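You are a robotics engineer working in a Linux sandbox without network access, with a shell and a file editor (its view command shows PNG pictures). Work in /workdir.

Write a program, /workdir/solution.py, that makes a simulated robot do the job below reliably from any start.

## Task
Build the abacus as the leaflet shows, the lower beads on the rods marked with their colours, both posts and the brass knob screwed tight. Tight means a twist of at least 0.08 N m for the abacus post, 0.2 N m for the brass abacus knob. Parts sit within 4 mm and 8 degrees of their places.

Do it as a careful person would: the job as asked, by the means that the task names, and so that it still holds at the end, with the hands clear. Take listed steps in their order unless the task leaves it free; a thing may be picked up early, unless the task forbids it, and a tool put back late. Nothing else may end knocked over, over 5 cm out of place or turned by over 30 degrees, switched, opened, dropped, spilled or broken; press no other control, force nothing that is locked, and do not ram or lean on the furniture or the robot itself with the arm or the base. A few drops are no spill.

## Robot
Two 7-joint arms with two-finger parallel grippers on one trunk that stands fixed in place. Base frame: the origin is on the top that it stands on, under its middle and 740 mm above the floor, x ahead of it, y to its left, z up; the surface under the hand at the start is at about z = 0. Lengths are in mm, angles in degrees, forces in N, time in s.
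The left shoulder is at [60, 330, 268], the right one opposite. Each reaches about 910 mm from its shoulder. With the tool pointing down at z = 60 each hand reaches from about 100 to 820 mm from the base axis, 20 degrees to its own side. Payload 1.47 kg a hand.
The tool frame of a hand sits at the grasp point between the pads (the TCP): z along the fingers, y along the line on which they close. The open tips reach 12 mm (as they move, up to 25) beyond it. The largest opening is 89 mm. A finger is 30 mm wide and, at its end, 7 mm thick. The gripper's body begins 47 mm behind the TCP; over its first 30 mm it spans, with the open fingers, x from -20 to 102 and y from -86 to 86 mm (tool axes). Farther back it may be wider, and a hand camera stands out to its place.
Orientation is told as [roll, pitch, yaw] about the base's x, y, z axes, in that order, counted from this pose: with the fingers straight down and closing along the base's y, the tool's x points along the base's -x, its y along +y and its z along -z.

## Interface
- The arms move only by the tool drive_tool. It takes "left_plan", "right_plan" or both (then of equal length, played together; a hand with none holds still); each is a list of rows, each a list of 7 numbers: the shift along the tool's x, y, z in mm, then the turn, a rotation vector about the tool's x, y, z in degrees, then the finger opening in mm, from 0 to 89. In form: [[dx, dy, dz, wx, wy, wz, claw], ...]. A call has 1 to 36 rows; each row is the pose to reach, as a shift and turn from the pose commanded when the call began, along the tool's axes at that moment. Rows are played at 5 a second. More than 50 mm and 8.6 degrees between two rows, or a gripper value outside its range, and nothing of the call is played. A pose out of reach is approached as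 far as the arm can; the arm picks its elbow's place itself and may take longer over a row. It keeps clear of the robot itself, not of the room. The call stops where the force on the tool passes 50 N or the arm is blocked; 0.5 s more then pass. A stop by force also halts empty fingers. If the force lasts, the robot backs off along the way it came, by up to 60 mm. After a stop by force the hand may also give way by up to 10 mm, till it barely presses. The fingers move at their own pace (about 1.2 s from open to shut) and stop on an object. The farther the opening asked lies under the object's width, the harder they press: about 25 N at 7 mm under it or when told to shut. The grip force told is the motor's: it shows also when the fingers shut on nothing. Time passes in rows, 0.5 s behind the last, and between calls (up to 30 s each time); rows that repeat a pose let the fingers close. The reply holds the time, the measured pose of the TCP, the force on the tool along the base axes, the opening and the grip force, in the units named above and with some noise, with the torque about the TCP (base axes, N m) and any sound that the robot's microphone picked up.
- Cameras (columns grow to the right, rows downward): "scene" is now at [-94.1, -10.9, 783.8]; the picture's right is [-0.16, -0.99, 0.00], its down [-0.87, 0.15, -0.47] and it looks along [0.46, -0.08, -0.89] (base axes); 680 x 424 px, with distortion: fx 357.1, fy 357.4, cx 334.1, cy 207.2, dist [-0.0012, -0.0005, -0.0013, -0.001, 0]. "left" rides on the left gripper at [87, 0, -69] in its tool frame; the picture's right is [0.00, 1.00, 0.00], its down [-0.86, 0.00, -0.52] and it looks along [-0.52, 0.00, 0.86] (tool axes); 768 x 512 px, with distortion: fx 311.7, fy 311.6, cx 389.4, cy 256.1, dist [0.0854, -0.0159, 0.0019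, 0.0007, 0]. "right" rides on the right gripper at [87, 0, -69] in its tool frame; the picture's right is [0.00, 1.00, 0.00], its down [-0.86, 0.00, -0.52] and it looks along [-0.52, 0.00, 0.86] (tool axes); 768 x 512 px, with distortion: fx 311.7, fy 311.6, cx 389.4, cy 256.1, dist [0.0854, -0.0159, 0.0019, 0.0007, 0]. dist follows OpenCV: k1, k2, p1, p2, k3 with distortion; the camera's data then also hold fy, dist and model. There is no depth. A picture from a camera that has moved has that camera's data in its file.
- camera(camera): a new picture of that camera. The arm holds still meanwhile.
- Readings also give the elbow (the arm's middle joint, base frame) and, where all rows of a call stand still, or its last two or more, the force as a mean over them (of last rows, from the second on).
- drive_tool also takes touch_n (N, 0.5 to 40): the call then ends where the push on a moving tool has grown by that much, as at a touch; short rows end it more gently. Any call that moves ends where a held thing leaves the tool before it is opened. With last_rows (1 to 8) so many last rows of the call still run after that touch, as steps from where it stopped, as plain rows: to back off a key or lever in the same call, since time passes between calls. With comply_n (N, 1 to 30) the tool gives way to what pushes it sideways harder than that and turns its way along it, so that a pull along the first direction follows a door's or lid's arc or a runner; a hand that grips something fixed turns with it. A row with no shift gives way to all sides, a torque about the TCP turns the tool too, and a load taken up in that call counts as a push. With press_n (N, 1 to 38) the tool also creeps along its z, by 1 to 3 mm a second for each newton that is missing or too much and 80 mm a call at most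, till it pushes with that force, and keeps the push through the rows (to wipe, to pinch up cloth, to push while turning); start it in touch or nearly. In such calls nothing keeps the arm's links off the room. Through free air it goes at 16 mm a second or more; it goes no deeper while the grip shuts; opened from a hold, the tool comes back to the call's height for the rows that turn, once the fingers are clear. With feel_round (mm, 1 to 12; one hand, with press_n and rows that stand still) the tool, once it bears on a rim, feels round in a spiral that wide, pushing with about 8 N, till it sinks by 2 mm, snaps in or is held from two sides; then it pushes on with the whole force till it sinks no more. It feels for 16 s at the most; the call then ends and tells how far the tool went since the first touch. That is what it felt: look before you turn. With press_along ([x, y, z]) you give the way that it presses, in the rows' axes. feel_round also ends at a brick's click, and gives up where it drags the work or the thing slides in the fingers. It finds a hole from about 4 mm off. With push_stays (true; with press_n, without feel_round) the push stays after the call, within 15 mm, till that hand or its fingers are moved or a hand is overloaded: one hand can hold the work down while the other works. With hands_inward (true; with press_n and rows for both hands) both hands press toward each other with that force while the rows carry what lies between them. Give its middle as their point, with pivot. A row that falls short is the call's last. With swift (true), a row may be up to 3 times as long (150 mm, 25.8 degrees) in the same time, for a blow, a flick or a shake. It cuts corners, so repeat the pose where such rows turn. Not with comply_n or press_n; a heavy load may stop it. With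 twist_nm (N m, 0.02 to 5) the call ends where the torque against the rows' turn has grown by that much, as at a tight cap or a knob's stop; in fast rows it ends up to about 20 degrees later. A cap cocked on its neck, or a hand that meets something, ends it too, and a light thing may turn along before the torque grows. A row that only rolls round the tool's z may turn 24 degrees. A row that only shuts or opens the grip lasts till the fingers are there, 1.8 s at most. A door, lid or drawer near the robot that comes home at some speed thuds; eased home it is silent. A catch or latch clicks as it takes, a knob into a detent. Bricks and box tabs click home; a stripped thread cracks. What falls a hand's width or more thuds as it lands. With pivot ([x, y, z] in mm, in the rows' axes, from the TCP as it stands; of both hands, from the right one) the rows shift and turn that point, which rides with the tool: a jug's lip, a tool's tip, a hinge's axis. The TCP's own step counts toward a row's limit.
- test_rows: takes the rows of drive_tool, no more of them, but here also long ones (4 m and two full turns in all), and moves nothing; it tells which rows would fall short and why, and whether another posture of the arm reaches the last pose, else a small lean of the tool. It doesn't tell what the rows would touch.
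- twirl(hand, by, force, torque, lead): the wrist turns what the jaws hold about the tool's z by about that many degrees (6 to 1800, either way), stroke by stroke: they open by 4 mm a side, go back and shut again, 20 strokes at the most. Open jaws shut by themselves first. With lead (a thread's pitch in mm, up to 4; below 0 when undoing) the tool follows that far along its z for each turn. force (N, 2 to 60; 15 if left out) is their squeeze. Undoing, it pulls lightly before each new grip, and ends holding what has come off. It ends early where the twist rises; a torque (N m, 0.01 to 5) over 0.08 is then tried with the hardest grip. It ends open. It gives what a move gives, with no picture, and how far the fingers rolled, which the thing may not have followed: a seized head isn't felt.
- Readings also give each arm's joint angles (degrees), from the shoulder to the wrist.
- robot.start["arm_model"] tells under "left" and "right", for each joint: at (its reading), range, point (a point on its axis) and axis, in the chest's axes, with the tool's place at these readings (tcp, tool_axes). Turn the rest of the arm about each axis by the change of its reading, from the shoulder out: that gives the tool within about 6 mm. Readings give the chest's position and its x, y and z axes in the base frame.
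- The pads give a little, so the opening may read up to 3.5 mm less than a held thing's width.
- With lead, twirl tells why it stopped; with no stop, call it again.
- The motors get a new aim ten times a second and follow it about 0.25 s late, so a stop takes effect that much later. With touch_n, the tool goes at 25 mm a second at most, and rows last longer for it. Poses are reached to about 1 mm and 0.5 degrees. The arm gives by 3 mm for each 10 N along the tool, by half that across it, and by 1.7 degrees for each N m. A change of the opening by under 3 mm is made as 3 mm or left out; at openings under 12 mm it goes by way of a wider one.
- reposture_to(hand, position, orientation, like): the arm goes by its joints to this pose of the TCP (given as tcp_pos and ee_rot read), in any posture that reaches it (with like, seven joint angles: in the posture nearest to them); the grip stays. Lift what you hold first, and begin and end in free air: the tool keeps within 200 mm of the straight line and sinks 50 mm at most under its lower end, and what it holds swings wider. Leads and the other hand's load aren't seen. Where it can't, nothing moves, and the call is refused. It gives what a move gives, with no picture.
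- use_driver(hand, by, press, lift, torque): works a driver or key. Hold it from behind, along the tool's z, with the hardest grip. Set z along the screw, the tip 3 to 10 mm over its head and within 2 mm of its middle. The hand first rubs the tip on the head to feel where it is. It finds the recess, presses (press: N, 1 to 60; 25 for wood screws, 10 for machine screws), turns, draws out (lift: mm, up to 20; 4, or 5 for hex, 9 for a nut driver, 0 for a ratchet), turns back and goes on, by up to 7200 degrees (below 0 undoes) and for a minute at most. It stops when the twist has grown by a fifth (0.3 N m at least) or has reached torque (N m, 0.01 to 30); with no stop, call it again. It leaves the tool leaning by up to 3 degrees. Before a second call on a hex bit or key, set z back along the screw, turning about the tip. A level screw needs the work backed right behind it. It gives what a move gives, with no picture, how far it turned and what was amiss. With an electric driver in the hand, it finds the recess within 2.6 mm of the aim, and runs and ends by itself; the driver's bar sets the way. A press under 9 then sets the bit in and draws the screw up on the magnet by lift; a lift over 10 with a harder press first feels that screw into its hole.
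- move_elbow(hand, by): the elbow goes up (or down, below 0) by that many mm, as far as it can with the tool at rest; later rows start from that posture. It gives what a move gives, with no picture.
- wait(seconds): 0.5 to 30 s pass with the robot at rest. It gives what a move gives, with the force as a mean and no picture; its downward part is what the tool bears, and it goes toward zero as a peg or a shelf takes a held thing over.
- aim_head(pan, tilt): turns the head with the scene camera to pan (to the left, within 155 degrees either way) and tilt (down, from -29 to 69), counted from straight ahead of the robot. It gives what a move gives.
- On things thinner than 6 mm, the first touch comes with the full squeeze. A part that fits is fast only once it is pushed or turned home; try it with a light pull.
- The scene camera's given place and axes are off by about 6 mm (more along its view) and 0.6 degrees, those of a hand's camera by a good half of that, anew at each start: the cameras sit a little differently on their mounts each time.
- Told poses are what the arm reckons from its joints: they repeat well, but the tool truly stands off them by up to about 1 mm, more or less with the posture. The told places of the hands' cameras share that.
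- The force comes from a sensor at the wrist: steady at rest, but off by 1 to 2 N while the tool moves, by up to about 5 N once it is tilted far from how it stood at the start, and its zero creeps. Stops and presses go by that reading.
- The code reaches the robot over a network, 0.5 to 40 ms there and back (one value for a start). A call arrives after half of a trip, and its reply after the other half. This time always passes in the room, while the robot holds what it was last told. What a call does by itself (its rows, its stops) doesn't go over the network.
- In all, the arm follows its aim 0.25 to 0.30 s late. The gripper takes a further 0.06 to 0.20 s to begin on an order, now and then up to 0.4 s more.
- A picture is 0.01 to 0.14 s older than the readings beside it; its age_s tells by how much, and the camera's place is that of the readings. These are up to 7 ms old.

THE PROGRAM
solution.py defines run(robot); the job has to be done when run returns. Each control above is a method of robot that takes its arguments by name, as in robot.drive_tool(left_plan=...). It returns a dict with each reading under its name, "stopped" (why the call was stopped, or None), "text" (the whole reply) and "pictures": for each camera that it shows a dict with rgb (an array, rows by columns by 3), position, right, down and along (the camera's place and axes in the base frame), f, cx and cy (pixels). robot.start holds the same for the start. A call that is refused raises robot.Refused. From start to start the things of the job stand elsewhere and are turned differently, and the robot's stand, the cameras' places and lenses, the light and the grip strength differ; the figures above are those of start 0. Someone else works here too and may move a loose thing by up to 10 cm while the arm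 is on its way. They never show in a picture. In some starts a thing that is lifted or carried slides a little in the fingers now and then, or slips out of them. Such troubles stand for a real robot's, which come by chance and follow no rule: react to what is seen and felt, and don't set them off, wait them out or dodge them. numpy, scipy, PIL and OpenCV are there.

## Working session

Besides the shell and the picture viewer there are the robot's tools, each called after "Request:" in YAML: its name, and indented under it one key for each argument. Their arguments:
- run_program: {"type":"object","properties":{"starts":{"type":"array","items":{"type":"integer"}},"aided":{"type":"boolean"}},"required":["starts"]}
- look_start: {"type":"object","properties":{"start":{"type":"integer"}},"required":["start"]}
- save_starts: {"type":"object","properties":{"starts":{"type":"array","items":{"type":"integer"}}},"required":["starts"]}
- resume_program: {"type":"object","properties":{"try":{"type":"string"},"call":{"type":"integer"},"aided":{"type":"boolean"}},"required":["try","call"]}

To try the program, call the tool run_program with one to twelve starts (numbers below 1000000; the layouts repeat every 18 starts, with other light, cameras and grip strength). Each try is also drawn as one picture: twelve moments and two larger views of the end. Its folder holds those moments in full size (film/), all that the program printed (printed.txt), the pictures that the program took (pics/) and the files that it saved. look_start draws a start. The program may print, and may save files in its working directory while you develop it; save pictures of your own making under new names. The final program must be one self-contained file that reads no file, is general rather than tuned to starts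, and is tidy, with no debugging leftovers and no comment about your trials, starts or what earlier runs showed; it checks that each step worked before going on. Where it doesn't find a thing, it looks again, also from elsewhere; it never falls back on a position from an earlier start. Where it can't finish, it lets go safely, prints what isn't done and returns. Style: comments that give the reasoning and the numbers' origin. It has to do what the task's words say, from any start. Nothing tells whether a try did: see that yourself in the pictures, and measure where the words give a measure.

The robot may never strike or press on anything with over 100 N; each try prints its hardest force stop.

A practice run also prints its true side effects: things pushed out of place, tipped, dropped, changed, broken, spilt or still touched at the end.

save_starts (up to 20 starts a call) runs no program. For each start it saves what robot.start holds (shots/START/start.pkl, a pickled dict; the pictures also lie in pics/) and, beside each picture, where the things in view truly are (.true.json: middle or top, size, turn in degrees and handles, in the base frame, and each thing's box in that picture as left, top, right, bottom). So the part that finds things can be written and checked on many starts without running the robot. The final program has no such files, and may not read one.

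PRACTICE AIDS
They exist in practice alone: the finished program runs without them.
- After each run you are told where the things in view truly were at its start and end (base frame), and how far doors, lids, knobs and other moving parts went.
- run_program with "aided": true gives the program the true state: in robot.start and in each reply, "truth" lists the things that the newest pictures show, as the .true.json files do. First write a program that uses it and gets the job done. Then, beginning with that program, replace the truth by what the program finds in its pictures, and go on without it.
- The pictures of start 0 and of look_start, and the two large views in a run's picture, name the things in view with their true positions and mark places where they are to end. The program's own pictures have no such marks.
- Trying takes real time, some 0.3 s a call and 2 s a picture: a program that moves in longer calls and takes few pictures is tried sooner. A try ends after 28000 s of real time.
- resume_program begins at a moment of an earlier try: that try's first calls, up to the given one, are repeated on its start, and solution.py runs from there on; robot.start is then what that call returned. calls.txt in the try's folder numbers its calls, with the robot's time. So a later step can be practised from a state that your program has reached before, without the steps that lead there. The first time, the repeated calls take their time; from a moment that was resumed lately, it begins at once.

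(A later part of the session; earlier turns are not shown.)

View /workdir/tmp/o.png

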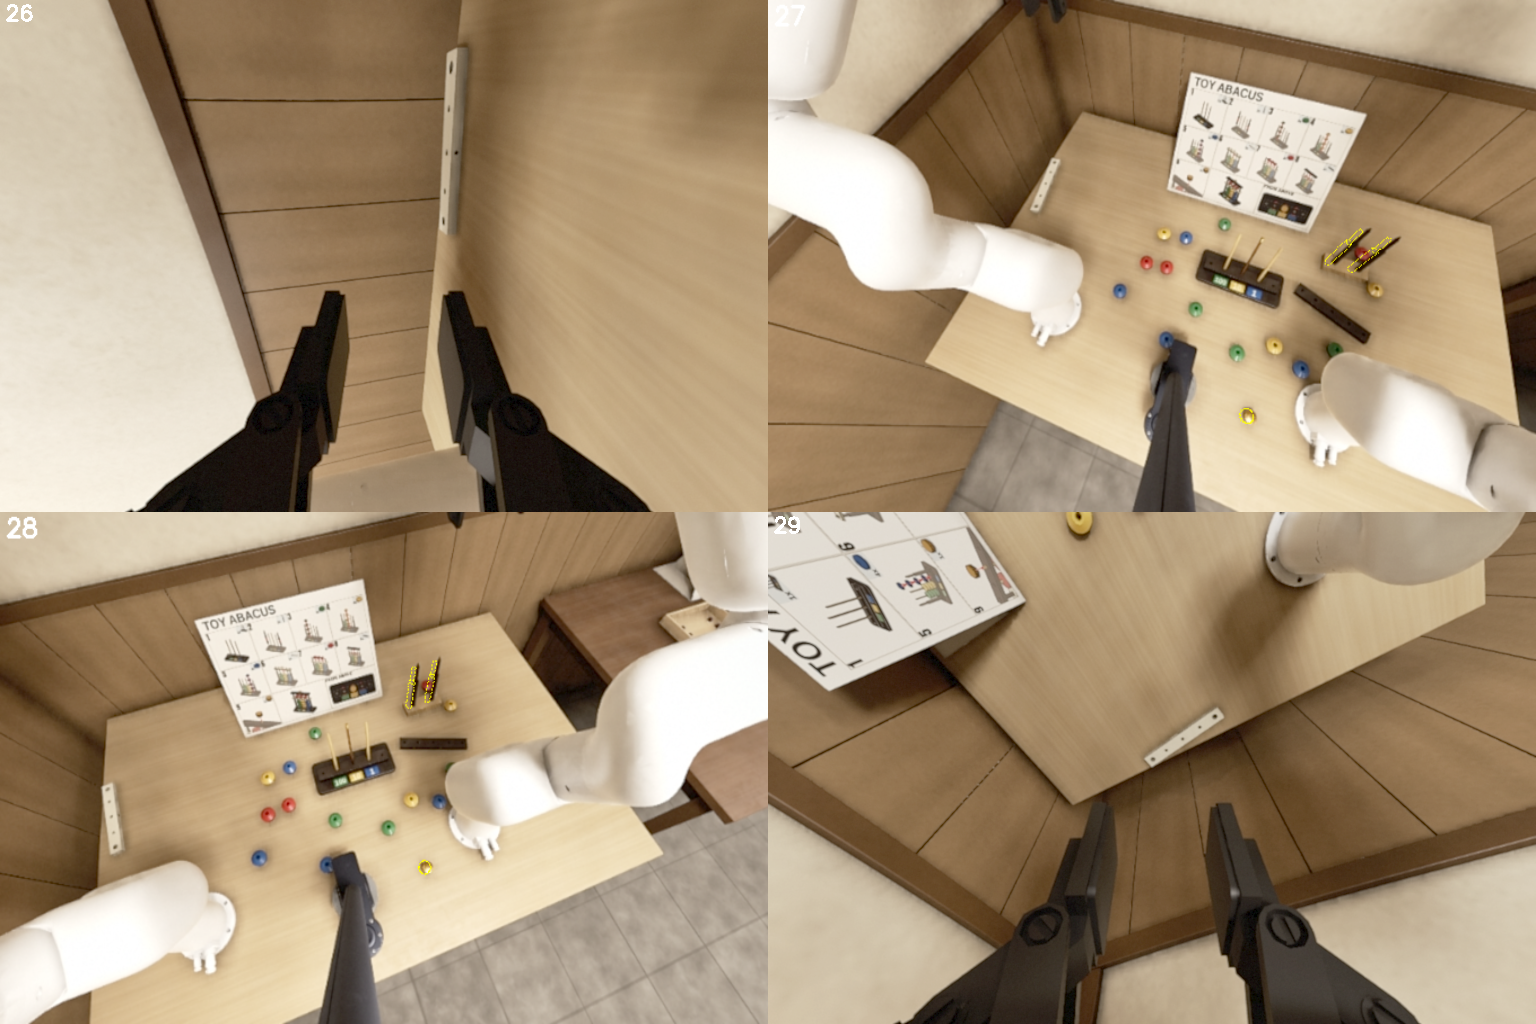

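```bash
cd /workdir; ls; cat mk.sh; wc -l src/*.py; ls runs | tail -15
```

```text
dev
mk.sh
pics
runs
shots
solution.py
src
start0
tmp
#!/bin/bash
# mk.sh dev | final
cd /workdir
python3 - <<'P'
parts=[open(f'src/{n}.py').read().strip('\n') for n in 'a_geom b_vision b2_parts c_arm c2_bench d_hand e_job'.split()]
open('solution.py','w').write('\n\n\n'.join(parts)+'\n')
P
[ "$1" = dev ] && cat dev/logwrap.py $2 >> solution.py
python3 -c "import ast;ast.parse(open('solution.py').read())"; wc -l solution.py
  150 src/a_geom.py
  128 src/b2_parts.py
  242 src/b_vision.py
  265 src/c2_bench.py
  120 src/c_arm.py
  291 src/d_hand.py
  648 src/e_job.py
 1844 total
032_start7
032_start8
032_start9
033_start0
033_start1
033_start12
033_start13
033_start14
033_start15
033_start16
033_start17
033_start2
033_start4
033_start5
033_start7
```

```bash
cd /workdir; cat src/e_job.py
```

```text
# --------------------------------------------------------------------------------------- job

class Unfinished(Exception):
    """Something that the job needs is not to be found or not to be done."""


# Heights of a part's underside over the table while it goes on.  meet: it may first touch.
# home: below this it is on.  bottom: the tool goes no further.  Beads and the beam are let go
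# where the palm is still 10 above the brass rod; they slide the rest of the way.
# play: how far off the part still finds its way on.
Fitting = namedtuple('Fitting', 'meet home bottom play')
FITTINGS = dict.fromkeys(COLOURS, Fitting(206, 176, 144, 2.))
FITTINGS['beam'] = Fitting(206, 165, 144, .5)                   # shoulders at 194 and 179 can catch it
FITTINGS['rail'] = Fitting(206, RAIL_SEAT + 7, RAIL_SEAT - 5, .5)   # it may have slid by a few mm in the fingers
FITTINGS['post'] = Fitting(STRIP_TOP, STRIP_TOP - 3.3, POST_SEAT, 1.)       # a thread starts about 5.5 below the rim
FITTINGS['knob'] = Fitting(206, 203.3, KNOB_SEAT, 1.)

# turn: degrees from a thread's start to its seat.  twists: what the last strokes try for, in N m.
# They lie above the task's figures by more than the sensor's noise of 0.02, and fall where the pads slip.
Thread = namedtuple('Thread', 'turn twists')
THREADS = {'post': Thread(1450, (.14, .14, .13, .12, .11)), 'knob': Thread(2150, (.29, .29, .27, .25, .23))}
# So far below the grip on a post's neck, the tips reach 6 down its shaft and the palm clears the rods.
SHAFT_DEPTH = 33.5

# Shifts to try in a part's axes, in units of its play.  Its place is less certain along the pads (x).
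SEARCH = np.array(sorted(((1.6 * x + .8 * abs(y), 1.4 * y) for x in range(-3, 4) for y in (-1, 0, 1)),
                         key=lambda shift: np.hypot(shift[0], 1.8 * shift[1]))[:15])

SWIVELS = (0, -30, 30, -60, 60)
ABOVE_RODS = 228
FINGER_ROOM = 7         # between an open finger and the part that it goes down beside
CLOSE_LOOK = 60         # the last look at a part is from this far before the grip

# Grips as the tool's yaw, its tilt and its shift along the pads.  From a ready one the part can be
# mounted.  An awkward one, for a part close to something tall, only serves to bring it to a better place.
ALL_ROUND, EITHER_WAY = range(0, 360, 15), (0, 180)
LEANS = [(0, 0), (-15, 0), (-26, 0), (-32, -6), (-32, -11), (20, 0), (35, 0), (50, 0), (50, 5), (65, 0)]
READY = dict.fromkeys(SHAPES, [(yaw, 0, 0) for yaw in ALL_ROUND])
AWKWARD = dict.fromkeys(SHAPES, [(yaw, *lean) for yaw in ALL_ROUND for lean in LEANS])
READY.update(dict.fromkeys(BARS, [(yaw, 0, 0) for yaw in EITHER_WAY]))
AWKWARD.update(dict.fromkeys(BARS, list(itertools.product(EITHER_WAY, (0, -26, 35, 50), (0, -40, 40, -75, 75)))))
AWKWARD['post'] = READY['post']
READY['fallen'] = [(0, 50, 0)]      # once the post is upright, the tool leans by the other 40 degrees
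AWKWARD['fallen'] = list(itertools.product(EITHER_WAY, (0, -15, -26, 20, 35, 50), (0, -25, 25, -50, 50, -65, 65)))
READY['askew'] = READY['upturned'] = READY['on edge'] = []
AWKWARD['askew'] = [(yaw + off, *lean) for yaw in EITHER_WAY for off in range(-45, 46, 15) for lean in LEANS]
AWKWARD['on edge'] = [(yaw, 0, shift) for yaw in EITHER_WAY for shift in (0, -40, 40)]
AWKWARD['upturned'] = [(yaw, tilt, 0) for yaw in ALL_ROUND for tilt in (50, 65)]


def grip_pose(kind, yaw=0, tilt=0, shift=0):
    """The tool in a part's axes.  A tilted finger dips with one corner, so it takes the part there."""
    a = np.radians(tilt)
    depth = 8 / (np.cos(a) + abs(np.sin(a)))
    contact = [-np.sign(tilt) * (15 - depth), 0, 24.5 - depth]
    R = DOWN @ rot(y=tilt)
    return flat(0, 0, yaw) @ Pose([shift, 0, SHAPES[kind].hold - 16.5] - R @ contact, R)


def ready_held(kind):
    """A part as it sits in a ready grip."""
    return Part(kind, grip_pose(kind, *READY[kind][0]).inv())


def tipping(part, grip):
    """How a part that lay askew is set down: with the tool leaning so that it drops flat when let go.

    Returns the tilt that is left to it, and the table below it in the tool's axes.  A knob that
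    lay upside down only gets as far as its side, and is taken again.
    """
    def tilt(tool):
        angle = (tool @ grip.inv() @ part.pose).tilt
        return max(angle if part.kind == 'knob' else min(angle, 180 - angle), 25)       # a bead's ends are alike
    leans = [rot(x=40)] if part.shape.long else [rot(y=lean) for lean in (20, -26, 35, 50, 58)]
    tool = min((Pose(R=DOWN @ lean) for lean in leans), key=tilt)
    x, y, z = (tool @ grip.inv() @ part.pose)(10 * UP)
    return tilt(tool), tool.inv() @ flat(x, y, z=z - 19)        # no rim is 19 from its middle


def cheapest(ways):
    return min(ways, key=lambda way: way.cost, default=None)


class Job:
    def __init__(self, robot):
        self.rig = Rig(robot)
        self.bench, self.hands = self.rig.bench, self.rig.hands
        self.todo = None        # (kind, seat in the base's axes) of what is still to be mounted
        self.refused = []       # grips on the present part that came to nothing

    # ---- looking

    def observe(self, view, around=None, target=None):
        kinds = {kind for kind, _ in self.todo}
        # From one view a standing post can pass for a lying one, so those in the stand are used up first.
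        standing = any(part.kind == 'post' and part.evidence > 1 for part in self.bench.loose)
        if 'post' in kinds & self.bench.lost and not standing:
            kinds.add('fallen')
        self.bench.loose = [part for part in self.bench.loose if part.kind in kinds]
        return self.bench.observe(view, sorted(kinds), around, target)

    def head_views(self, pans=(20, -20)):
        for hand in self.hands:
            hand.travel(LOOKOUT)
        for pan in pans:
            self.rig.call('aim_head', pan=pan, tilt=62)
            yield self.rig.picture()

    def hand_views(self):
        """From high up, all round each arm; then from further out and from between the arms."""
        for posture in (LOOKOUT, [0, 15, 0, 65, 0, 100, 0], [50, 0, 0, 90, 0, 90, 0]):
            for hand in self.hands:
                hand.other.travel(PARK)
                inward = -np.sign(hand.chain.shoulder[1]) * hand.chain.axes[0, 2]
                for roll in (-120, 0, 120):
                    with contextlib.suppress(Setback):
                        hand.travel(np.r_[inward * posture[0], posture[1:6], roll])
                        yield self.rig.picture(hand)

    def search(self, found):
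        """Looks from ever more places until a view satisfies found; returns whether one did."""
        return any(map(found, itertools.chain(self.head_views(), self.hand_views())))

    def look_for_base(self):
        if not self.search(self.bench.find_base):
            raise Unfinished('the base is not to be found')

    def look_for_part(self, kind, builders):
        """Grips that were given up on get another chance; so do parts, where no other is found."""
        self.refused = self.refused[-2:]
        for part in self.bench.loose:
            part.votes.clear()
        for _ in range(2):
            if self.search(lambda view: self.observe(view) and self.best_grip(builders)[0]):
                return
            self.bench.mirages = []
            self.bench.lost.add(kind)
        raise Unfinished(f'no {kind} part is to be found within reach')

    def calibrate(self, hand):
        """Finds the camera's true place on the tool; returns the views.

        While the hand points at the base and rolls, the mount's error turns with it and the base
        does not.  A hand that does not reach over the base leans towards it.
        """
        way = self.bench.base.p - hand.chain.shoulder
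        facing = rot(z=np.degrees(np.arctan2(way[1], way[0])))
        q, reached = hand.chain.solve([backed(Pose(self.bench.base.p, facing @ rot(y=-lean) @ rot(x=180)), distance)
                                       for lean, distance in ((0, 290), (15, 290), (30, 300), (45, 340), (50, 450))])
        if not reached.any():
            return []
        hand.other.travel(PARK)
        views = []
        for roll in (-135, -45, 45, 135):
            hand.travel(np.r_[q[reached][0, :6], roll])
            views.append(self.rig.picture(hand))
        if not any(map(self.bench.find_base, views)):
            raise Setback('the base is not under the hand')
        base, mount = self.bench.base, hand.mount
        for pieces, reach in ((PLATE_PIECES, 10), (PLATE_PIECES + ROD_PIECES, 5), (PLATE_PIECES + ROD_PIECES, 3)):
            base, support, step = fit(pieces, base, views, [5, 5, 0, 0, 0, 3], reach, [4, 4, 8, .5, .5, .3])
            mount = mount.nudged(step)
            for view in views:
                view.pose, view.error = view.pose.nudged(step), .5
        alone = [fit(pieces, base, [view], ON_TABLE, 3) for view in views]
        if support < .5 or not all(base.near(pose, 1, 1) and share > .3 for pose, share, _ in alone):
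            raise Setback('the views of the base disagree')
        self.bench.base, hand.mount, hand.error = base, mount, .5
        return views

    def survey(self):
        """Finds the room, the base and the parts, and lists the leaflet's steps."""
        views = list(self.head_views())
        if not self.bench.find_room(views):
            self.bench.find_room(list(self.head_views((40, 0, -40))))
        close = []
        for hand in self.hands:
            for _ in range(3):
                if not any(map(self.bench.find_base, views if not close else close[-1:])):
                    self.look_for_base()
                try:
                    close += self.calibrate(hand)
                    break
                except Setback:
                    views, close = list(self.head_views()), []
        if not close:
            raise Unfinished('no hand gets a good look at the base')
        self.todo = [('post', flat(x, 0, z=POST_SEAT)) for x in POST_HOLES]
        for colour, x in zip(self.bench.label_colours(close), RODS):
            self.todo += [(colour, flat(x, 0, z=STRIP_TOP + k * BEAD_HEIGHT)) for k in range(4)]
        self.todo += [('beam', flat(0, 0, z=BEAM_SEAT))] + [('red', flat(x, 0, z=BEAM_SEAT + 12)) for x in RODS]
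        self.todo += [('rail', flat(0, 0, z=RAIL_SEAT)), ('knob', flat(0, 0, z=KNOB_SEAT))]
        for view in views + close:
            self.observe(view)

    # ---- fetching

    def grips(self, hand, part, choices, swivels):
        """The ways to grip a part.  Its sight from the camera must be free for the last look."""
        goals, costs = [], []
        for yaw, tilt, shift in choices[part.attitude]:
            goal = part.level @ grip_pose(part.kind, yaw, tilt, shift)
            if not any(goal.near(x, 4, 5) for x in self.refused):
                goals.append(goal)
                costs.append(abs(tilt) / 2 + abs(shift) * 36 / part.shape.stencil[0]
                             + 30 * sum(goal.near(x, 30, 25) for x in self.refused)
                             + 90 * abs(goal.R[:, 1] @ part.pose.R[:, 2])       # closing would twist it
                             + (tipping(part, goal)[0] if part.attitude != part.kind else 0))
        if not goals:
            return []
        room = self.bench.obstacles(but=part)
        ways = hand.approaches(goals, costs, hand_balls(part.shape.width + 2 * FINGER_ROOM), room, swivels=swivels)
        screens = Solids(self.bench.trunk(8).items + self.bench.abacus(8).items + self.bench.furniture(0).items)
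        seen = part.level((part.shape.hold - 12) * UP)
        return [way._replace(cost=way.cost + 25 * sum(screens.hide(backed(way.goal, back)(MOUNT.p), seen)
                                                      for back in (CLOSE_LOOK, way.length)))
                for way in sorted(ways, key=lambda way: way.cost)[:16]]

    def best_grip(self, builders):
        """The part and the way to grip it: ready in a hand that can mount it, else anyhow.

        builders: for each kind of part that would do, the hands that can mount it.
        """
        for choices, swivels in ((READY, [0]), (READY, SWIVELS), (AWKWARD, SWIVELS)):
            found = [(way.cost + 12 / (.3 + part.evidence), part, way)
                     for part in self.bench.loose if part.kind in builders
                     for hand in (builders[part.kind] if choices is READY else self.hands)
                     for way in self.grips(hand, part, choices, swivels)]
            if found:
                return min(found, key=lambda x: x[0])[1:]
        return None, None

    def pick(self, kind, builders):
        """Goes to a part, looks from high and from close by, grips and lifts it; returns the hand."""
        shown = []
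        for _ in range(14):
            part, way = self.best_grip(builders)
            if part is None:
                self.look_for_part(kind, builders)
                shown = []
                continue
            hand, high, low = way.hand, backed(way.goal, way.length), backed(way.goal, CLOSE_LOOK)
            if part in shown and hand.pose.near(low, 20, 20):
                if self.grasp(part, way):
                    return hand
                continue
            hand.other.travel(PARK)
            hand.set_claw(part.shape.width + 2 * FINGER_ROOM)
            on_its_way = part in shown and any(hand.pose.near(x, 70, 50) for x in (high, low))
            try:    # from high up a post shows only its end
                hand.go(low if on_its_way or part.kind == 'post' else high, way.q, part)
            except Setback as setback:
                print('Trying another grip:', setback)
                self.refused.append(way.goal)
                continue
            hand.exit = high
            shown = self.observe(self.rig.picture(hand), part.level.p, part)
            if part not in shown:
                self.refused.append(way.goal)
                self.bench.mirages.append(part)
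                self.bench.loose = [x for x in self.bench.loose if x is not part]
        raise Setback(f'no grip on a {kind} part')

    def sight(self, part, way):
        """Seen end-on, a post is placed well only across the line of sight: looks from two sides."""
        hand, low = way.hand, backed(way.goal, CLOSE_LOOK)
        views = [self.rig.picture(hand)]
        aside = hand.first_clear([low @ flat(0, 0, roll) for roll in (90, -90, 60, -60, 30, -30)], hand.q, part)
        if aside is not None:
            hand.line(aside)
            views.append(self.rig.picture(hand))
            hand.line(low)
        before, part.pose = part.pose, part.shape.fit(part.pose, views, [3, 3, 0, 0, 0, 0], 8)[0]
        return way._replace(goal=way.goal.moved(part.pose.p - before.p))

    def grasp(self, part, way):
        if part.kind == 'post':
            way = self.sight(part, way)
        hand = way.hand
        path = backed(way.goal, 45), way.goal
        self.refused.append(way.goal)       # should this fail, another grip is to be tried
        if 'fall short: row' in self.rig.robot.test_rows(**hand.plan(hand.rows(path, 45)))['text']:
< truncated lines 284-360 >
...ways = hand.approaches(goals, -6 * np.sin(np.radians(yaws)), hand_balls(SHAPES[kind].width + 9),
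                               self.bench.obstacles(), min(length, 120), length)
        return cheapest(way for way in ways if not screwed or hand.roll(way.q) < 30)    # room for the first turn

    @staticmethod
    def find_in_hand(hand, view):
        """Sees how the part sits in the fingers.  Where the view is poor, the grip stands as it was planned."""
        part = hand.held
        post = part.kind == 'post'      # the fingers hide most of it
        lines, free = POST_LINES if post else part.shape.lines, [3, .3 if post else 1, 3, 0, 1, 0]
        # Along the line of sight a post's outline tells less than the grip does.
        planned = {'post': [.4, .3, .7, 0, .05, 0], 'fallen': [3, .3, .1, 0, .05, 0]}.get(part.kind, free)
        pose, support = part.shape.fit(hand.pose @ part.pose, [view], planned, 14)
        if support < .4:
            pose = hand.pose @ part.pose
        # Between flat pads it can only have slid along them or swung about the closing line.
        slips = [Pose([x, 0, z]) for x, z in itertools.product(np.linspace(-7.5, 7.5, 7), repeat=2)]
        slips += [Pose(R=rot(y=angle)) for angle in (-8, -4, 4, 8)]

        # That moves it up or down in the picture, so the edges that run across count most.
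        def rating(pose):
            return (fit(lines, pose, [view], np.zeros(6), 2)[1] + view.level_support(lines, pose)) / 2
        slipped = max((fit(lines, hand.pose @ slip @ part.pose, [view], free, 5)[0] for slip in slips), key=rating)
        if not slipped.near(pose, 1.5, 1.5) and rating(slipped) > max(.35, rating(pose) + .13):
            pose = slipped
        part.pose = hand.pose.inv() @ pose

    def measure(self, hand, confirmed):
        """Looks at the held part and at the base; returns whether the base kept its place.

        confirmed: other views have just found the base, so this one need not.
        """
        view, before = self.rig.picture(hand), self.bench.base
        if not hand.holds():
            raise Setback(f'the {hand.held.kind} part has left the fingers')
        self.find_in_hand(hand, view)
        if not (self.bench.find_base(hand.past_load(view)) or confirmed):
            self.look_for_base()
            return False
        return before.near(self.bench.base, 10, 8)

    def aim(self, hand, kind, seat):
        """Brings the held part over its seat and measures; returns its yaw in the base's axes."""
        for attempt in range(4):
            way = self.placing(hand, kind, seat, hand.held.upright)
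            if way is None:
                raise Setback(f'no way down to the seat of the {kind} part')
            yaw = (self.bench.base.inv() @ way.goal @ hand.held.upright).yaw
            stations = [backed(way.goal, way.length)]
            if kind == 'post':          # once more from lower down, where it still shows against the table
                stations.append(backed(way.goal, 105))
            elif kind in BARS:          # it hides the base from the camera unless held aside
                across = self.bench.base.R[:, 1] * (-1) ** attempt
                aside = [stations[0].moved(across * y) for y in (-130, 130, -100, 100, -70, 70)]
                stations = [hand.first_clear(aside, way.q) or stations[0]]
            for station in stations:
                hand.go(station, way.q)
                hand.exit = stations[0]
                if not self.measure(hand, confirmed=attempt > 1):
                    break
            else:
                return yaw
        raise Setback('the base keeps moving')

    @staticmethod
    def ease_down(hand, unloaded):
        """Frees a bar that has caught on a shoulder of a rod or a post; returns whether it is on.

        It has 1 of play above the shoulder and .5 below.  It steps the way that it is pushed, or else feels round.
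        """
        fitting = FITTINGS[hand.held.kind]
        for angle in range(0, 1400, 140):
            push = (hand.reading('force') - unloaded) * [1, 1, 0]
            hand.line(hand.order.moved(2.5 * UP))
            hand.line(hand.order.moved(.8 * (push / norm(push) if norm(push) > .3 else rot(z=angle)[0])))
            hand.feel(hand.order.moved((fitting.bottom - hand.underside()) * UP), step=2.5)
            if hand.underside() < fitting.home:
                return True
        return False

    def feel_height(self, hand, seat, yaw):
        """Pictures tell a post's height in the fingers only to 3 mm, so it is felt, on the strip beside the hole."""
        hand.line(self.bench.base @ flat(1.1 * seat.p[0], 0, yaw, STRIP_TOP + 12) @ hand.held.upright.inv())
        if not (hand.feel(hand.order.moved(-22 * UP), step=2.5) and hand.holds()):
            raise Setback('the post does not meet the base')
        # Where the camera has seen the stud, that lies on the line of sight.
        way = hand.held.upright.p - hand.mount.p if hand.held.kind == 'fallen' else UP
        hand.held.pose = hand.held.pose.moved((STRIP_TOP - hand.underside()) * way / (hand.pose.R @ way)[2])
        hand.line(hand.order.moved(10 * UP))

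    def insert(self, hand, kind, seat, yaw):
        """Lowers the part until it is on.  What meets a rim is tried a little aside."""
        meet, home, bottom, play = FITTINGS[kind]
        if kind == 'post':
            self.feel_height(hand, seat, yaw)
        held = hand.held.upright
        if kind in BARS:        # it comes from aside, level over the rods
            hand.line(self.bench.base @ flat(seat.p[0], 0, yaw, ABOVE_RODS + 4) @ held.inv())
        for shift in play * SEARCH[:5 if kind in COLOURS else None]:
            aim = self.bench.base @ flat(seat.p[0], 0, yaw) @ flat(*shift)
            hand.line(aim.moved((meet + 10) * UP) @ held.inv())
            unloaded = hand.reading('force')
            for height in (meet + 4, bottom):       # the wrist's slight tilt, as measured, is made up for
                if hand.feel(Pose(aim(height * UP) - hand.pose.R @ held.p, hand.order.R),
                             step=4 if kind in COLOURS + ('beam',) else 2.5, touch=10 if kind in COLOURS else 5):
                    break
            if not hand.holds():
                raise Setback(f'the {kind} part has left the fingers')
            if hand.underside() < home:
                return
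            if kind in BARS and hand.underside() < meet - 6 and self.ease_down(hand, unloaded):
                return
            hand.line(hand.order.moved(2.5 * UP))
            if kind in THREADS and hand.reading('force')[2] < unloaded[2] - 2:      # its thread has taken hold
                return hand.line(hand.order.moved(-2.5 * UP))
            hand.line(hand.order.moved((meet + 10 - hand.underside()) * UP))
        raise Setback(f'the {kind} part does not go on')

    def straddle(self, hand, kind, seat, roll):
        """Rolls the open fingers round a started part and centres them on its axis."""
        hand.roll_to(roll)
        axis = flat(*self.bench.base(seat.p)[:2], hand.pose.yaw + 180, seat.p[2] + 2)
        hand.line(axis @ grip_pose(kind))

    def clinch(self, hand, kind, seat):
        """The last strokes; returns whether one of them met the full twist.

        The pads would slip on a post's neck, so the tips take its shaft: from across the row,
        with the camera turned away from the rods as far as the wrist allows.
        """
        depth, roll = 0, 0
        if kind == 'post':
            outward = self.bench.base.yaw + 180 * (seat.p[0] < 0)
            depth, roll = SHAFT_DEPTH, (hand.roll(hand.q) + hand.pose.yaw - outward + 180) % 360 - 180
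            roll, hand.claw = np.clip(roll, -145, 145), 25
        self.straddle(hand, kind, seat, roll)
        above, tight = hand.order, False
        if not (depth and hand.feel(backed(above, -depth), step=3)):
            for twist in THREADS[kind].twists:
                hand.roll_to(roll - 15)
                tight = hand.wrench(30, twist)
                if tight:
                    break
        hand.line(Pose(above.p, hand.order.R))
        return tight

    def tighten(self, hand, kind, seat):
        """Runs the thread (pitch 1) down with a light grip.  A stop that comes too early is not forced."""
        turned, turn = 120, THREADS[kind].turn
        for _ in range(turn // 220 + 6):
            self.straddle(hand, kind, seat, -110)       # nearer to the wrist's stops the elbow would swing aside
            stuck = hand.twirl(by=220, torque=.06, lead=1)
            turned += self.rig.readings['fingers rolled']
            if turned > turn * (.7 if stuck else 1.15) and self.clinch(hand, kind, seat):
                return hand.leave()
        raise Setback(f'the {kind} does not get tight')

    def unscrew(self, hand, kind, seat):
        """Takes a started part off its seat again, and holds it."""
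        with contextlib.suppress(Setback):
            hand.line(backed(hand.pose, max(seat.p[2] + SHAPES[kind].hold - hand.pose.p[2], 0)))
            for _ in range(THREADS[kind].turn // 220 + 6):
                self.straddle(hand, kind, seat, 110)
                if 'come off' in hand.twirl(by=-220, force=60, lead=-1):
                    hand.claw, hand.held = 0, ready_held(kind)
                    return
        raise Unfinished(f'the {kind} neither gets tight nor comes off')

    def screw(self, hand, kind, seat):
        """Starts the thread about the part's own axis, as it sits in the fingers, and turns it tight."""
        sideways = hand.held.kind == 'fallen'       # the hand then has room for a short turn only
        axis = Pose(self.bench.base(seat.p))
        try:
            hand.line(*[axis @ flat(0, 0, -angle, -angle / 240) @ axis.inv() @ hand.order
                        for angle in range(15, 31 if sideways else 121, 15)])
        except Setback as setback:      # the strokes that follow show whether the thread has taken
            print('The first turn was cut short:', setback)
        hand.set_claw(hand.held.shape.width + 8)
        hand.held = None
        if sideways:
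            hand.leave()
            way = self.placing(hand, kind, seat, ready_held(kind).pose)
            hand.go(backed(way.goal, way.length), way.q)
            hand.exit = hand.order
            hand.line(backed(way.goal, 45))
            hand.feel(way.goal, step=5)
        try:
            self.tighten(hand, kind, seat)
        except Setback:
            self.unscrew(hand, kind, seat)
            raise

    def is_seated(self, hand, kind, seat):
        """Whether the part's outline is seen on its seat, better than a bead's height above or below."""
        before = self.bench.base
        for shift in ((0, 0, 0), (-40, 40, -30), (-40, -40, -30), (50, -50, 0)):
            station = hand.first_clear([hand.pose @ Pose(shift)], hand.q)
            if station:
                hand.go(station, hand.q)
            view = self.rig.picture(hand)
            self.bench.find_base(view.behind([(kind, before @ seat)]))
            # The base may have been nudged; or the part hides so much of it that it is misjudged.
            after, self.bench.base = self.bench.base, before
            for base in (before, after):
                there, *beside = (fit(SHAPES[kind].lines, base @ seat.moved(rise * UP), [view],
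                                      [.7, .7, 1, 0, 0, .3], 3)[1] for rise in (0, BEAD_HEIGHT, -BEAD_HEIGHT))
                if there > max(.45, max(beside) + .08):
                    self.bench.base = base
                    return True
        return False

    def fetch(self, kind, seat, afresh):
        """Gets a part ready into a hand that can mount it, if need be by way of the table."""
        able = [hand for hand in self.hands if hand.error < 1 and self.placing(hand, kind, seat, ready_held(kind).pose)]
        if not able:
            raise Unfinished(f'no hand reaches the seat of the {kind} part')
        builders = {kind: able}
        if kind == 'post':
            builders['fallen'] = [x for x in able if self.placing(x, kind, seat, ready_held('fallen').upright)] or able
        hand = next((hand for hand in self.hands if hand.held), None)
        if hand and afresh:
            self.put_down(hand, builders[hand.held.kind])
        for _ in range(3):
            if not (hand and hand.held):
                hand = self.pick(kind, builders)
            held = hand.held
            slid = 25 if kind == 'post' else 12     # so far off a ready grip it can still be mounted
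            if hand in builders[held.kind] and held.pose.near(ready_held(held.kind).pose, slid, 12):
                return hand
            self.put_down(hand, builders[held.kind])
        raise Setback(f'no ready grip on the {kind} part')

    def mount(self, kind, seat, afresh):
        hand = self.fetch(kind, seat, afresh)
        self.insert(hand, kind, seat, self.aim(hand, kind, seat))
        if kind in THREADS:
            return self.screw(hand, kind, seat)
        self.let_go(hand)
        if not self.is_seated(hand, kind, seat):
            raise Setback(f'the {kind} part is not on its seat')

    def recover(self):
        """After a setback: backs out, opens empty fingers and looks at what lies below."""
        for hand in self.hands:
            busy = hand.held or hand.exit
            if hand.held and not hand.holds():
                self.bench.lost.add(self.todo[0][0])
                hand.set_claw(hand.held.shape.width + 9)
                hand.held = None
            hand.leave()
            if busy and not hand.held:
                self.observe(self.rig.picture(hand))

    def build(self):
        self.survey()
        while self.todo:
            for attempt in range(9):
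                try:
                    self.recover()
                    self.mount(*self.todo[0], afresh=attempt % 3 == 2)
                    break
                except Setback as setback:
                    print('Trying again:', setback)
                    if attempt:
                        self.bench.lost.add(self.todo[0][0])
            else:
                raise Unfinished(f'the {self.todo[0][0]} part defies every attempt')
            self.bench.built.append(self.todo.pop(0))
            self.refused, self.bench.mirages = [], []

    def withdraw(self):
        with contextlib.suppress(Setback):
            for hand in self.hands:
                if hand.holds():
                    self.put_down(hand, [hand])
        for hand in self.hands:
            with contextlib.suppress(Setback):
                hand.travel(PARK)


def run(robot):
    job = Job(robot)
    try:
        job.build()
        print('The abacus is built.')
    except (Unfinished, Setback) as reason:
        left = 'everything' if job.todo is None else ', '.join(kind for kind, _ in job.todo)
        print(f'Stopped: {reason}. Not mounted: {left}.')
    job.withdraw()
```

```bash
cd /workdir; sed -n 280,366p src/e_job.py
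```

```text
        hand = way.hand
        path = backed(way.goal, 45), way.goal
        self.refused.append(way.goal)       # should this fail, another grip is to be tried
        if 'fall short: row' in self.rig.robot.test_rows(**hand.plan(hand.rows(path, 45)))['text']:
            return False
        hand.feel(*path, step=5)
        if not hand.pose.near(way.goal, 3, 3):
            raise Setback('the fingers met something on their way down')
        miss = hand.pose.inv()(way.goal.p) * [1, 0, 1]      # closing centres the part along y
        held = way.goal.inv() @ part.level
        if part.attitude != part.kind:
            held = tipping(part, way.goal)[1]
        elif part.kind != 'fallen':     # but for this one, a part's y may be taken to lie on the closing line
            held = held @ flat(0, 0, (held.inv() @ flat(0, 0, 90)).yaw - 90)
        hand.set_claw(0)
        hand.held = Part(part.kind, Pose(miss) @ held)
        hand.origin = part.pose
        self.bench.loose.remove(part)
        if not hand.holds():
            raise Setback(f'the fingers missed the {part.kind} part')
        self.refused.pop()
        hand.leave()
        return True

    def free_spots(self, hand, builders):
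        """Near and roomy places on the table, in easy reach (310 to 570) of this hand and of a building one."""
        spots = np.stack(np.meshgrid(np.arange(100, 700, 40.), np.arange(-600, 600, 40.), [0.]), -1).reshape(-1, 3)
        spare = np.minimum(self.bench.obstacles().distance(spots + 10 * UP), self.bench.trunk(110).distance(spots))
        reach = np.array([np.abs(norm((spots - x.chain.shoulder)[:, :2]) - 440) for x in (hand, *builders)])
        strain = np.maximum(np.maximum(reach[0], reach[1:].min(0)) - 130, 0) + np.maximum(75 - spare, 0)
        costs = norm(spots - hand.pose.p) / 4 + 3 * strain + 1e4 * ~self.bench.on_table(spots, 110)
        return spots[np.argsort(costs)[:8]]

    def put_down(self, hand, builders):
        """Sets the held part where a building hand has a ready grip on it; a post goes back into the stand."""
        part, opened = hand.held, hand_balls(hand.held.shape.width + 10)
        bulk = np.vstack([opened, hand.load()[:0 if part.kind == 'post' else None]])
        # Where the fingers reach below the part, it has to drop by that much.
        drop = .5 - min((part.pose.inv().carry(opened) @ [0, 0, 1, -1.2]).min(), 0)
        for _ in range(4):
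            room = self.bench.obstacles()
            spots = [hand.origin.p] if part.kind == 'post' else self.free_spots(hand, builders)
            rests = [Pose(spot + drop * UP, rot(z=yaw)) for spot in spots for yaw in range(0, 360, 30)]
            regrips = [rest @ ready_held(part.kind).pose.inv() for rest in rests]
            fingers = hand_balls(part.shape.width + 2 * FINGER_ROOM)
            ready = [way.goal for x in builders for way in x.approaches(regrips, np.zeros(len(rests)), fingers, room)]
            costs = [k // 12 + 40 * (regrip not in ready) for k, regrip in enumerate(regrips)]
            way = cheapest(hand.approaches([rest @ part.pose.inv() for rest in rests], costs, bulk, room, 120))
            if way is None:
                break
            high = backed(way.goal, way.length)
            hand.go(high, way.q)
            hand.exit = high
            self.observe(hand.past_load(self.rig.picture(hand)), way.goal.p)
            if hand.clearance(way.q, bulk, self.bench.obstacles())[0] > 0:
                hand.line(backed(way.goal, 30))
                hand.feel(way.goal, step=3)
                rest = hand.pose @ part.pose
                if rest.p[2] > spots[0][2] + drop + 8:
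                    raise Setback(f'the {part.kind} part meets something where it is to be put down')
                self.bench.loose.append(Part(part.kind, flat(*rest.p[:2], rest.yaw, spots[0][2]), 3, 2))
                return self.let_go(hand)
        raise Setback(f'no room to put the {part.kind} part down')

    @staticmethod
    def let_go(hand):
        hand.set_claw(hand.held.shape.width + 9)
        hand.held = None
        hand.leave()

    # ---- mounting

    def placing(self, hand, kind, seat, held):
        """The best way down to a seat, for a part that has this pose in the tool's axes."""
        # Fingers close across the row, clear of the neighbours.  Screwed parts stand higher, and
        # are seen best from before the row.  The camera should be on the side of the labels.
        bottom, screwed = FITTINGS[kind].bottom + 6, kind in THREADS
        yaws = np.add.outer([0, 180], [0] if kind in BARS else [-34, -17, 0, 17, 34]).ravel() + 90 * screwed
        goals = [self.bench.base @ flat(seat.p[0], 0, yaw, bottom) @ held.inv() for yaw in yaws]
        length = max(30 * int(np.ceil((ABOVE_RODS - bottom) / 30)), 30)
        ways = hand.approaches(goals, -6 * np.sin(np.radians(yaws)), hand_balls(SHAPES[kind].width + 9),
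                               self.bench.obstacles(), min(length, 120), length)
        return cheapest(way for way in ways if not screwed or hand.roll(way.q) < 30)    # room for the first turn

    @staticmethod
    def find_in_hand(hand, view):
        """Sees how the part sits in the fingers.  Where the view is poor, the grip stands as it was planned."""
```

```bash
cd /workdir; cat src/d_hand.py
```

```text
# ------------------------------------------------------------------------------------ moving

class Setback(Exception):
    """A step did not go as planned; the job looks again and repeats it."""


class Refusal(Setback):
    """The robot did not take a call, and nothing has moved."""


# A way in along the tool's z.  goal: the tool's pose at its end.  q: the posture there.
# length: how far back the way is clear.
Approach = namedtuple('Approach', 'cost hand goal q length')


def backed(pose, length):
    return pose @ Pose(-length * UP)


class Hand:
    """One arm with its gripper and its camera."""

    def __init__(self, rig, side, chain):
        self.rig, self.side, self.chain = rig, side, chain
        self.mount, self.error = MOUNT, 6.      # the camera's place on the tool and its uncertainty
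        self.order, self.claw = self.pose, 89.  # the pose and the opening asked for
        self.held = None                        # a Part whose pose is in the tool's axes
        self.origin = None                      # where that part was taken from
        self.exit = None                        # where the way that it came in by begins

    def reading(self, name):
        return np.array(self.rig.readings[f'{self.side}_{name}'])

    @property
    def pose(self):
        turn = Rotation.from_euler('xyz', self.reading('ee_rot'), degrees=True)
        return Pose(self.reading('tcp_pos'), turn.as_matrix() @ DOWN)

    @property
    def q(self):
        return self.reading('joint angles')

    @property
    def other(self):
        return next(hand for hand in self.rig.hands if hand is not self)

    def roll(self, q):
        """The last joint's angle, counted about the tool's z."""
        return q[6] * self.chain.axes[6, 2]

    def holds(self):
        """The pads give, so the opening reads up to 3.5 less than the part's width."""
        if self.held is None:
            return False
        tumbled = self.held.kind == 'fallen' or self.origin.tilt > 45       # it may be held where it is thinner
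        thinnest = SHAPES['post'] if tumbled else self.held.shape
        return thinnest.width - 4.5 < self.reading('finger_gap') < self.held.shape.width + 2.5

    def underside(self):
        """The held part's height over the table."""
        return self.pose(self.held.upright.p)[2]

    def load(self):
        return self.held.pose.carry(balls_round(self.held.shape.prisms)) if self.held else np.zeros((0, 4))

    def past_load(self, view):
        return view.behind([(self.held.kind, self.pose @ self.held.pose)])

    def balls(self):
        """Balls round the links and the hand as they stand; the fingers' come before the body's."""
        centres, radii = self.chain.balls(self.q, np.zeros((0, 4)))
        return np.vstack([np.c_[centres[0], radii], self.pose.carry(hand_balls(self.reading('finger_gap')))])

    def clearance(self, q, on_tool, room, alone=False):
        """For each posture, the least distance to the room and the robot; below 0 also under the table.

        alone: the other arm is taken as parked.
        """
        centres, radii = self.chain.balls(q, on_tool)
        (others,), girths = self.other.chain.balls(PARK if alone else self.other.q, HAND_BALLS)
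        body = self.rig.bench.trunk(TRUNK_MARGIN)
        for shoulder in self.rig.bench.shoulders:
            body.add(flat(*shoulder[:2]), SHUNNED, 28)
        body.add(Pose(), [drum(2 * r, z - r, z + r, x, y) for (x, y, z), r in zip(others, girths) if r > 30], 25)
        upper, outer = slice(UPPER_ARM), slice(UPPER_ARM + 2, None)
        own = norm(centres[:, outer, None] - centres[:, None, upper]) - radii[upper] - 5
        robot = (np.minimum(own.min(2), body.distance(centres[:, outer])) - radii[outer]).min(1)
        gaps = np.minimum((room.distance(centres) - radii).min(1), robot)
        floor = (centres[..., 2] - radii * np.where(radii > 10, 1.2, 1))[:, :len(radii) - len(self.load())].min(1)
        return np.where(floor < 0, np.minimum(floor, gaps), gaps)

    def approaches(self, goals, costs, on_tool, room, least=60, longest=240, swivels=(0,)):
        """The ways in to those of the goals that can be reached; roomy, long and near ones cost less."""
        q, alive = (np.concatenate(x) for x in zip(*(self.chain.solve(goals, swivel=x) for x in swivels)))
        goals = list(goals) * len(swivels)
        costs = (np.add.outer(np.abs(swivels) / 6, costs).ravel() + .08 * np.abs(q - self.q).max(1)
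                 + 20 * ramp(np.abs(q[:, 5]), 20, 5))       # a straight wrist has to spin for small moves
        back, cramped, lengths = q.copy(), np.zeros(len(q)), np.zeros(len(q))
        for length in range(0, longest + 1, 30):
            k = np.flatnonzero(alive)
            if not len(k):
                break
            before = back[k]
            back[k], reached = self.chain.solve([backed(goals[i], length) for i in k], before)
            gaps = self.clearance(back[k], on_tool, room, alone=True)
            alive[k] = reached & (gaps > 0) & (np.abs(back[k] - before).max(1) < 25)
            cramped[k] = np.maximum(cramped[k], alive[k] * 1.5 * (12 - gaps))
            alive[np.argsort(np.where(alive, costs + cramped, np.inf))[80:]] = False
            lengths[alive] = length
        costs += cramped + .06 * (longest - lengths)
        return [Approach(costs[i], self, goals[i], q[i], lengths[i]) for i in np.flatnonzero(lengths >= least)]

    def rows(self, poses, step):
        rows, last = [], np.zeros(6)
        for pose in poses:
            move = self.order.step_to(pose)
            count = int(max(norm((move - last)[:3]) / step, norm((move - last)[3:]) / 8)) + 1
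            rows += list(np.linspace(last, move, count + 1)[1:])
            last = move
        return rows

    def plan(self, rows):
        return {f'{self.side}_plan': [[*map(float, row), float(self.claw)] for row in rows]}

    def settle(self, order):
        """Notes the pose commanded, from which the next rows count.

        The joints move in steps, so the tool stands up to half a millimetre off it; counting from
        the measured pose would double that.  A fifth of the miss is taken over, so that no error lasts.
        """
        self.order = order.nudged(order.step_to(self.pose) / 5) if order.near(self.pose, 2.5, 1.2) else self.pose

    def drive(self, rows, **guards):
        """Plays the rows; returns why they stopped early, if they did."""
        before, end = (self.order.nudged(row) for row in [np.zeros(6), *rows][-2:])
        stopped = self.rig.call('drive_tool', **self.plan(rows), **guards)
        if stopped and 'touch_n' in guards:     # the order stays on the rows' line
            way = (end.p - before.p) / max(norm(end.p - before.p), 1e-6)
            end = end.moved(way * np.dot(self.pose.p - end.p, way))
        elif stopped:
            end = self.pose
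        self.settle(end)
        return stopped

    def line(self, *poses):
        if stopped := self.drive(self.rows(poses, 45)):
            raise Setback(stopped)

    def feel(self, *poses, step, touch=5):
        """A slow move that ends at a touch; the force reads up to 2 N off while the tool moves."""
        return self.drive(self.rows(poses, step), touch_n=touch)

    @staticmethod
    def rolling(by, step):
        return np.linspace(np.zeros(6), [0, 0, 0, 0, 0, by], int(abs(by) / step) + 2)[1:]

    def roll_to(self, angle):
        if stopped := self.drive(self.rolling(angle - self.roll(self.q), 20)):
            raise Setback(stopped)

    def twirl(self, **arguments):
        stopped = self.rig.call('twirl', hand=self.side, **arguments)
        self.settle(self.pose)
        return stopped or ''

    def wrench(self, by, twist):
        """Grips, rolls slowly and lets go; returns whether the twist was reached."""
        claw = self.claw
        self.set_claw(0)
        stopped = self.drive(self.rolling(by, 2), twist_nm=twist)
        self.set_claw(claw)
        return 'torque grew' in (stopped or '')

    def set_claw(self, claw):
        self.claw = claw
        self.drive([np.zeros(6)])

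    def leave(self):
        """Backs out along the tool's z, gently at first."""
        if self.exit is not None:
            length = -self.pose.inv()(self.exit.p)[2]
            if length > 5:
                self.line(*[backed(self.order, x) for x in (8, 26, length) if x <= length])
            self.exit = None

    def go(self, pose, seed, but=None):
        """To a pose, in the posture like the seed: straight where that is short and clear."""
        if self.pose.near(pose, 1.5, 1):
            return
        q = self.chain.solve([pose], seed)[0][0]
        if np.abs(q - self.q).max() < 60:
            start, step = self.pose, self.pose.step_to(pose)
            path, reached = self.chain.solve([start.nudged(step * k) for k in np.linspace(0, 1, 13)[1:]], self.q)
            if reached.all() and self.clearance(path, self.bulk(), self.rig.bench.obstacles(but)).min() > -2:
                self.line(pose)
                if not self.pose.near(pose, 8, 5):      # the robot keeps clear of itself without a word
                    raise Setback(f'the {self.side} arm stays short of its aim')
                return
        self.travel(q, pose)

    def first_clear(self, poses, seed, but=None):
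        """The first of the poses that the arm reaches from the seed's posture with room to spare."""
        q, reached = self.chain.solve(poses, seed)
        usable = reached & (self.clearance(q, self.bulk(), self.rig.bench.obstacles(but)) > 8)
        return poses[usable.argmax()] if usable.any() else None

    def bulk(self):
        return np.vstack([hand_balls(float(self.reading('finger_gap'))), self.load()])

    def route(self, goal, barred):
        """The shortest chain of postures to the goal whose legs, straight in the joints, are clear."""
        room = self.rig.bench.obstacles(wide=15).add(Pose(), [block(4000, 4000, 0, 25)], 10)
        bulk = self.bulk()
        if self.clearance(goal, bulk[:len(bulk) - len(self.load())], self.rig.bench.obstacles(), True)[0] < -8:
            raise Setback(f'no room there for the {self.side} arm')
        stops = [self.q, goal, (self.q + goal) / 2, LOOKOUT]
        for end in (self.q, goal):
            (p,), (R,) = self.chain.tool_at(end)
            raised, reached = self.chain.solve([Pose(p + rise * UP, R) for rise in (130, 260)], end)
            stops += [*raised[reached], np.r_[end[0], LOOKOUT[1:6], end[6]], np.r_[0, LOOKOUT[1:6], end[6]],
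                      np.r_[end[0], 0, 0, 80, 0, 100, end[6]], (end + LOOKOUT) / 2]
        # An end that lies within a margin may only be left or entered, not passed along.
        tight = np.minimum(self.clearance(np.array(stops), bulk, room), 0) * (np.arange(len(stops)) < 2)

        @functools.cache
        def clear(a, b):
            share = np.linspace(0, 1, int(np.abs(stops[b] - stops[a])[:6].max() / 2.5) + 14)
            need = np.interp(share, [0, .1, .4, .6, .9, 1], [tight[a], tight[a], 0, 0, tight[b], tight[b]]) - 2
            path = stops[a] + np.outer(share, stops[b] - stops[a])
            # reposture_to refuses a way that sinks by 50 or strays by 200 from the straight line.
            tcp = self.chain.tool_at(path)[0]
            stray = norm(tcp[:, None] - np.linspace(tcp[0], tcp[-1], 30)).min(1).max()
            return (stray < 190 and tcp[:, 2].min() > min(tcp[0, 2], tcp[-1, 2]) - 45
                    and not any(np.abs(np.r_[stops[a], stops[b]] - leg).max() < 5 for leg in barred)
                    and (self.clearance(path, bulk, room) > need).all())

        routes = [(0, *vias, 1) for n in range(4) for vias in itertools.permutations(range(2, len(stops)), n)]
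        routes.sort(key=lambda route: sum(np.abs(stops[a] - stops[b]).max() + 30 for a, b in zip(route, route[1:])))
        for route in routes:
            if all(clear(*leg) for leg in zip(route, route[1:])):
                return [stops[k] for k in route[1:]]
        raise Setback(f'no clear way for the {self.side} arm')

    def travel(self, goal, pose=None):
        """To a posture; the pose, if given, makes up for the error of the arm's model."""
        self.leave()
        barred = []
        while pose is not None or np.abs(goal - self.q).max() > 12:
            try:
                for q in self.route(goal, barred):
                    aim = pose if pose and q is goal else Pose(*(x[0] for x in self.chain.tool_at(q)))
                    turn = Rotation.from_matrix(aim.R @ DOWN).as_euler('xyz', degrees=True)
                    stopped = self.rig.call('reposture_to', hand=self.side, position=aim.p.tolist(),
                                            orientation=turn.tolist(), like=q.tolist())
                    self.settle(self.pose if stopped else aim)
                    if stopped:
                        raise Setback(stopped)
                return
            except Refusal:
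                barred.append(np.r_[self.q, q])
                if len(barred) > 6:
                    raise


class Rig:
    """The robot with its newest readings, and what it knows of the bench."""

    def __init__(self, robot):
        self.robot, self.readings = robot, robot.start
        chest = np.array(robot.start['chest position'])
        self.hands = [Hand(self, side, Chain(robot.start['arm_model'][side], chest)) for side in ('left', 'right')]
        self.bench = Bench([hand.chain.shoulder for hand in self.hands])

    def call(self, control, **arguments):
        """Runs a control; returns why it stopped early, if it did."""
        try:
            self.readings = getattr(self.robot, control)(**arguments)
        except self.robot.Refused as refusal:
            raise Refusal(str(refusal)) from refusal
        return self.readings['stopped']

    def picture(self, hand=None):
        """A view from a hand's camera, else from the head's."""
        self.call('wait', seconds=.5)       # a picture is older than the readings, so all must be at rest
        name = hand.side if hand else 'scene'
        picture = self.robot.camera(camera=name)['pictures'][name]
        if hand is None:
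            return View(picture, self.bench.table, np.vstack([x.balls() for x in self.hands]))
        robot = np.vstack([hand.other.balls(), hand.balls()[:-len(HAND_BALLS)]]) + [0, 0, 0, 1.5]
        return View(picture, self.bench.table, robot, hand.pose @ hand.mount, hand.error)
```

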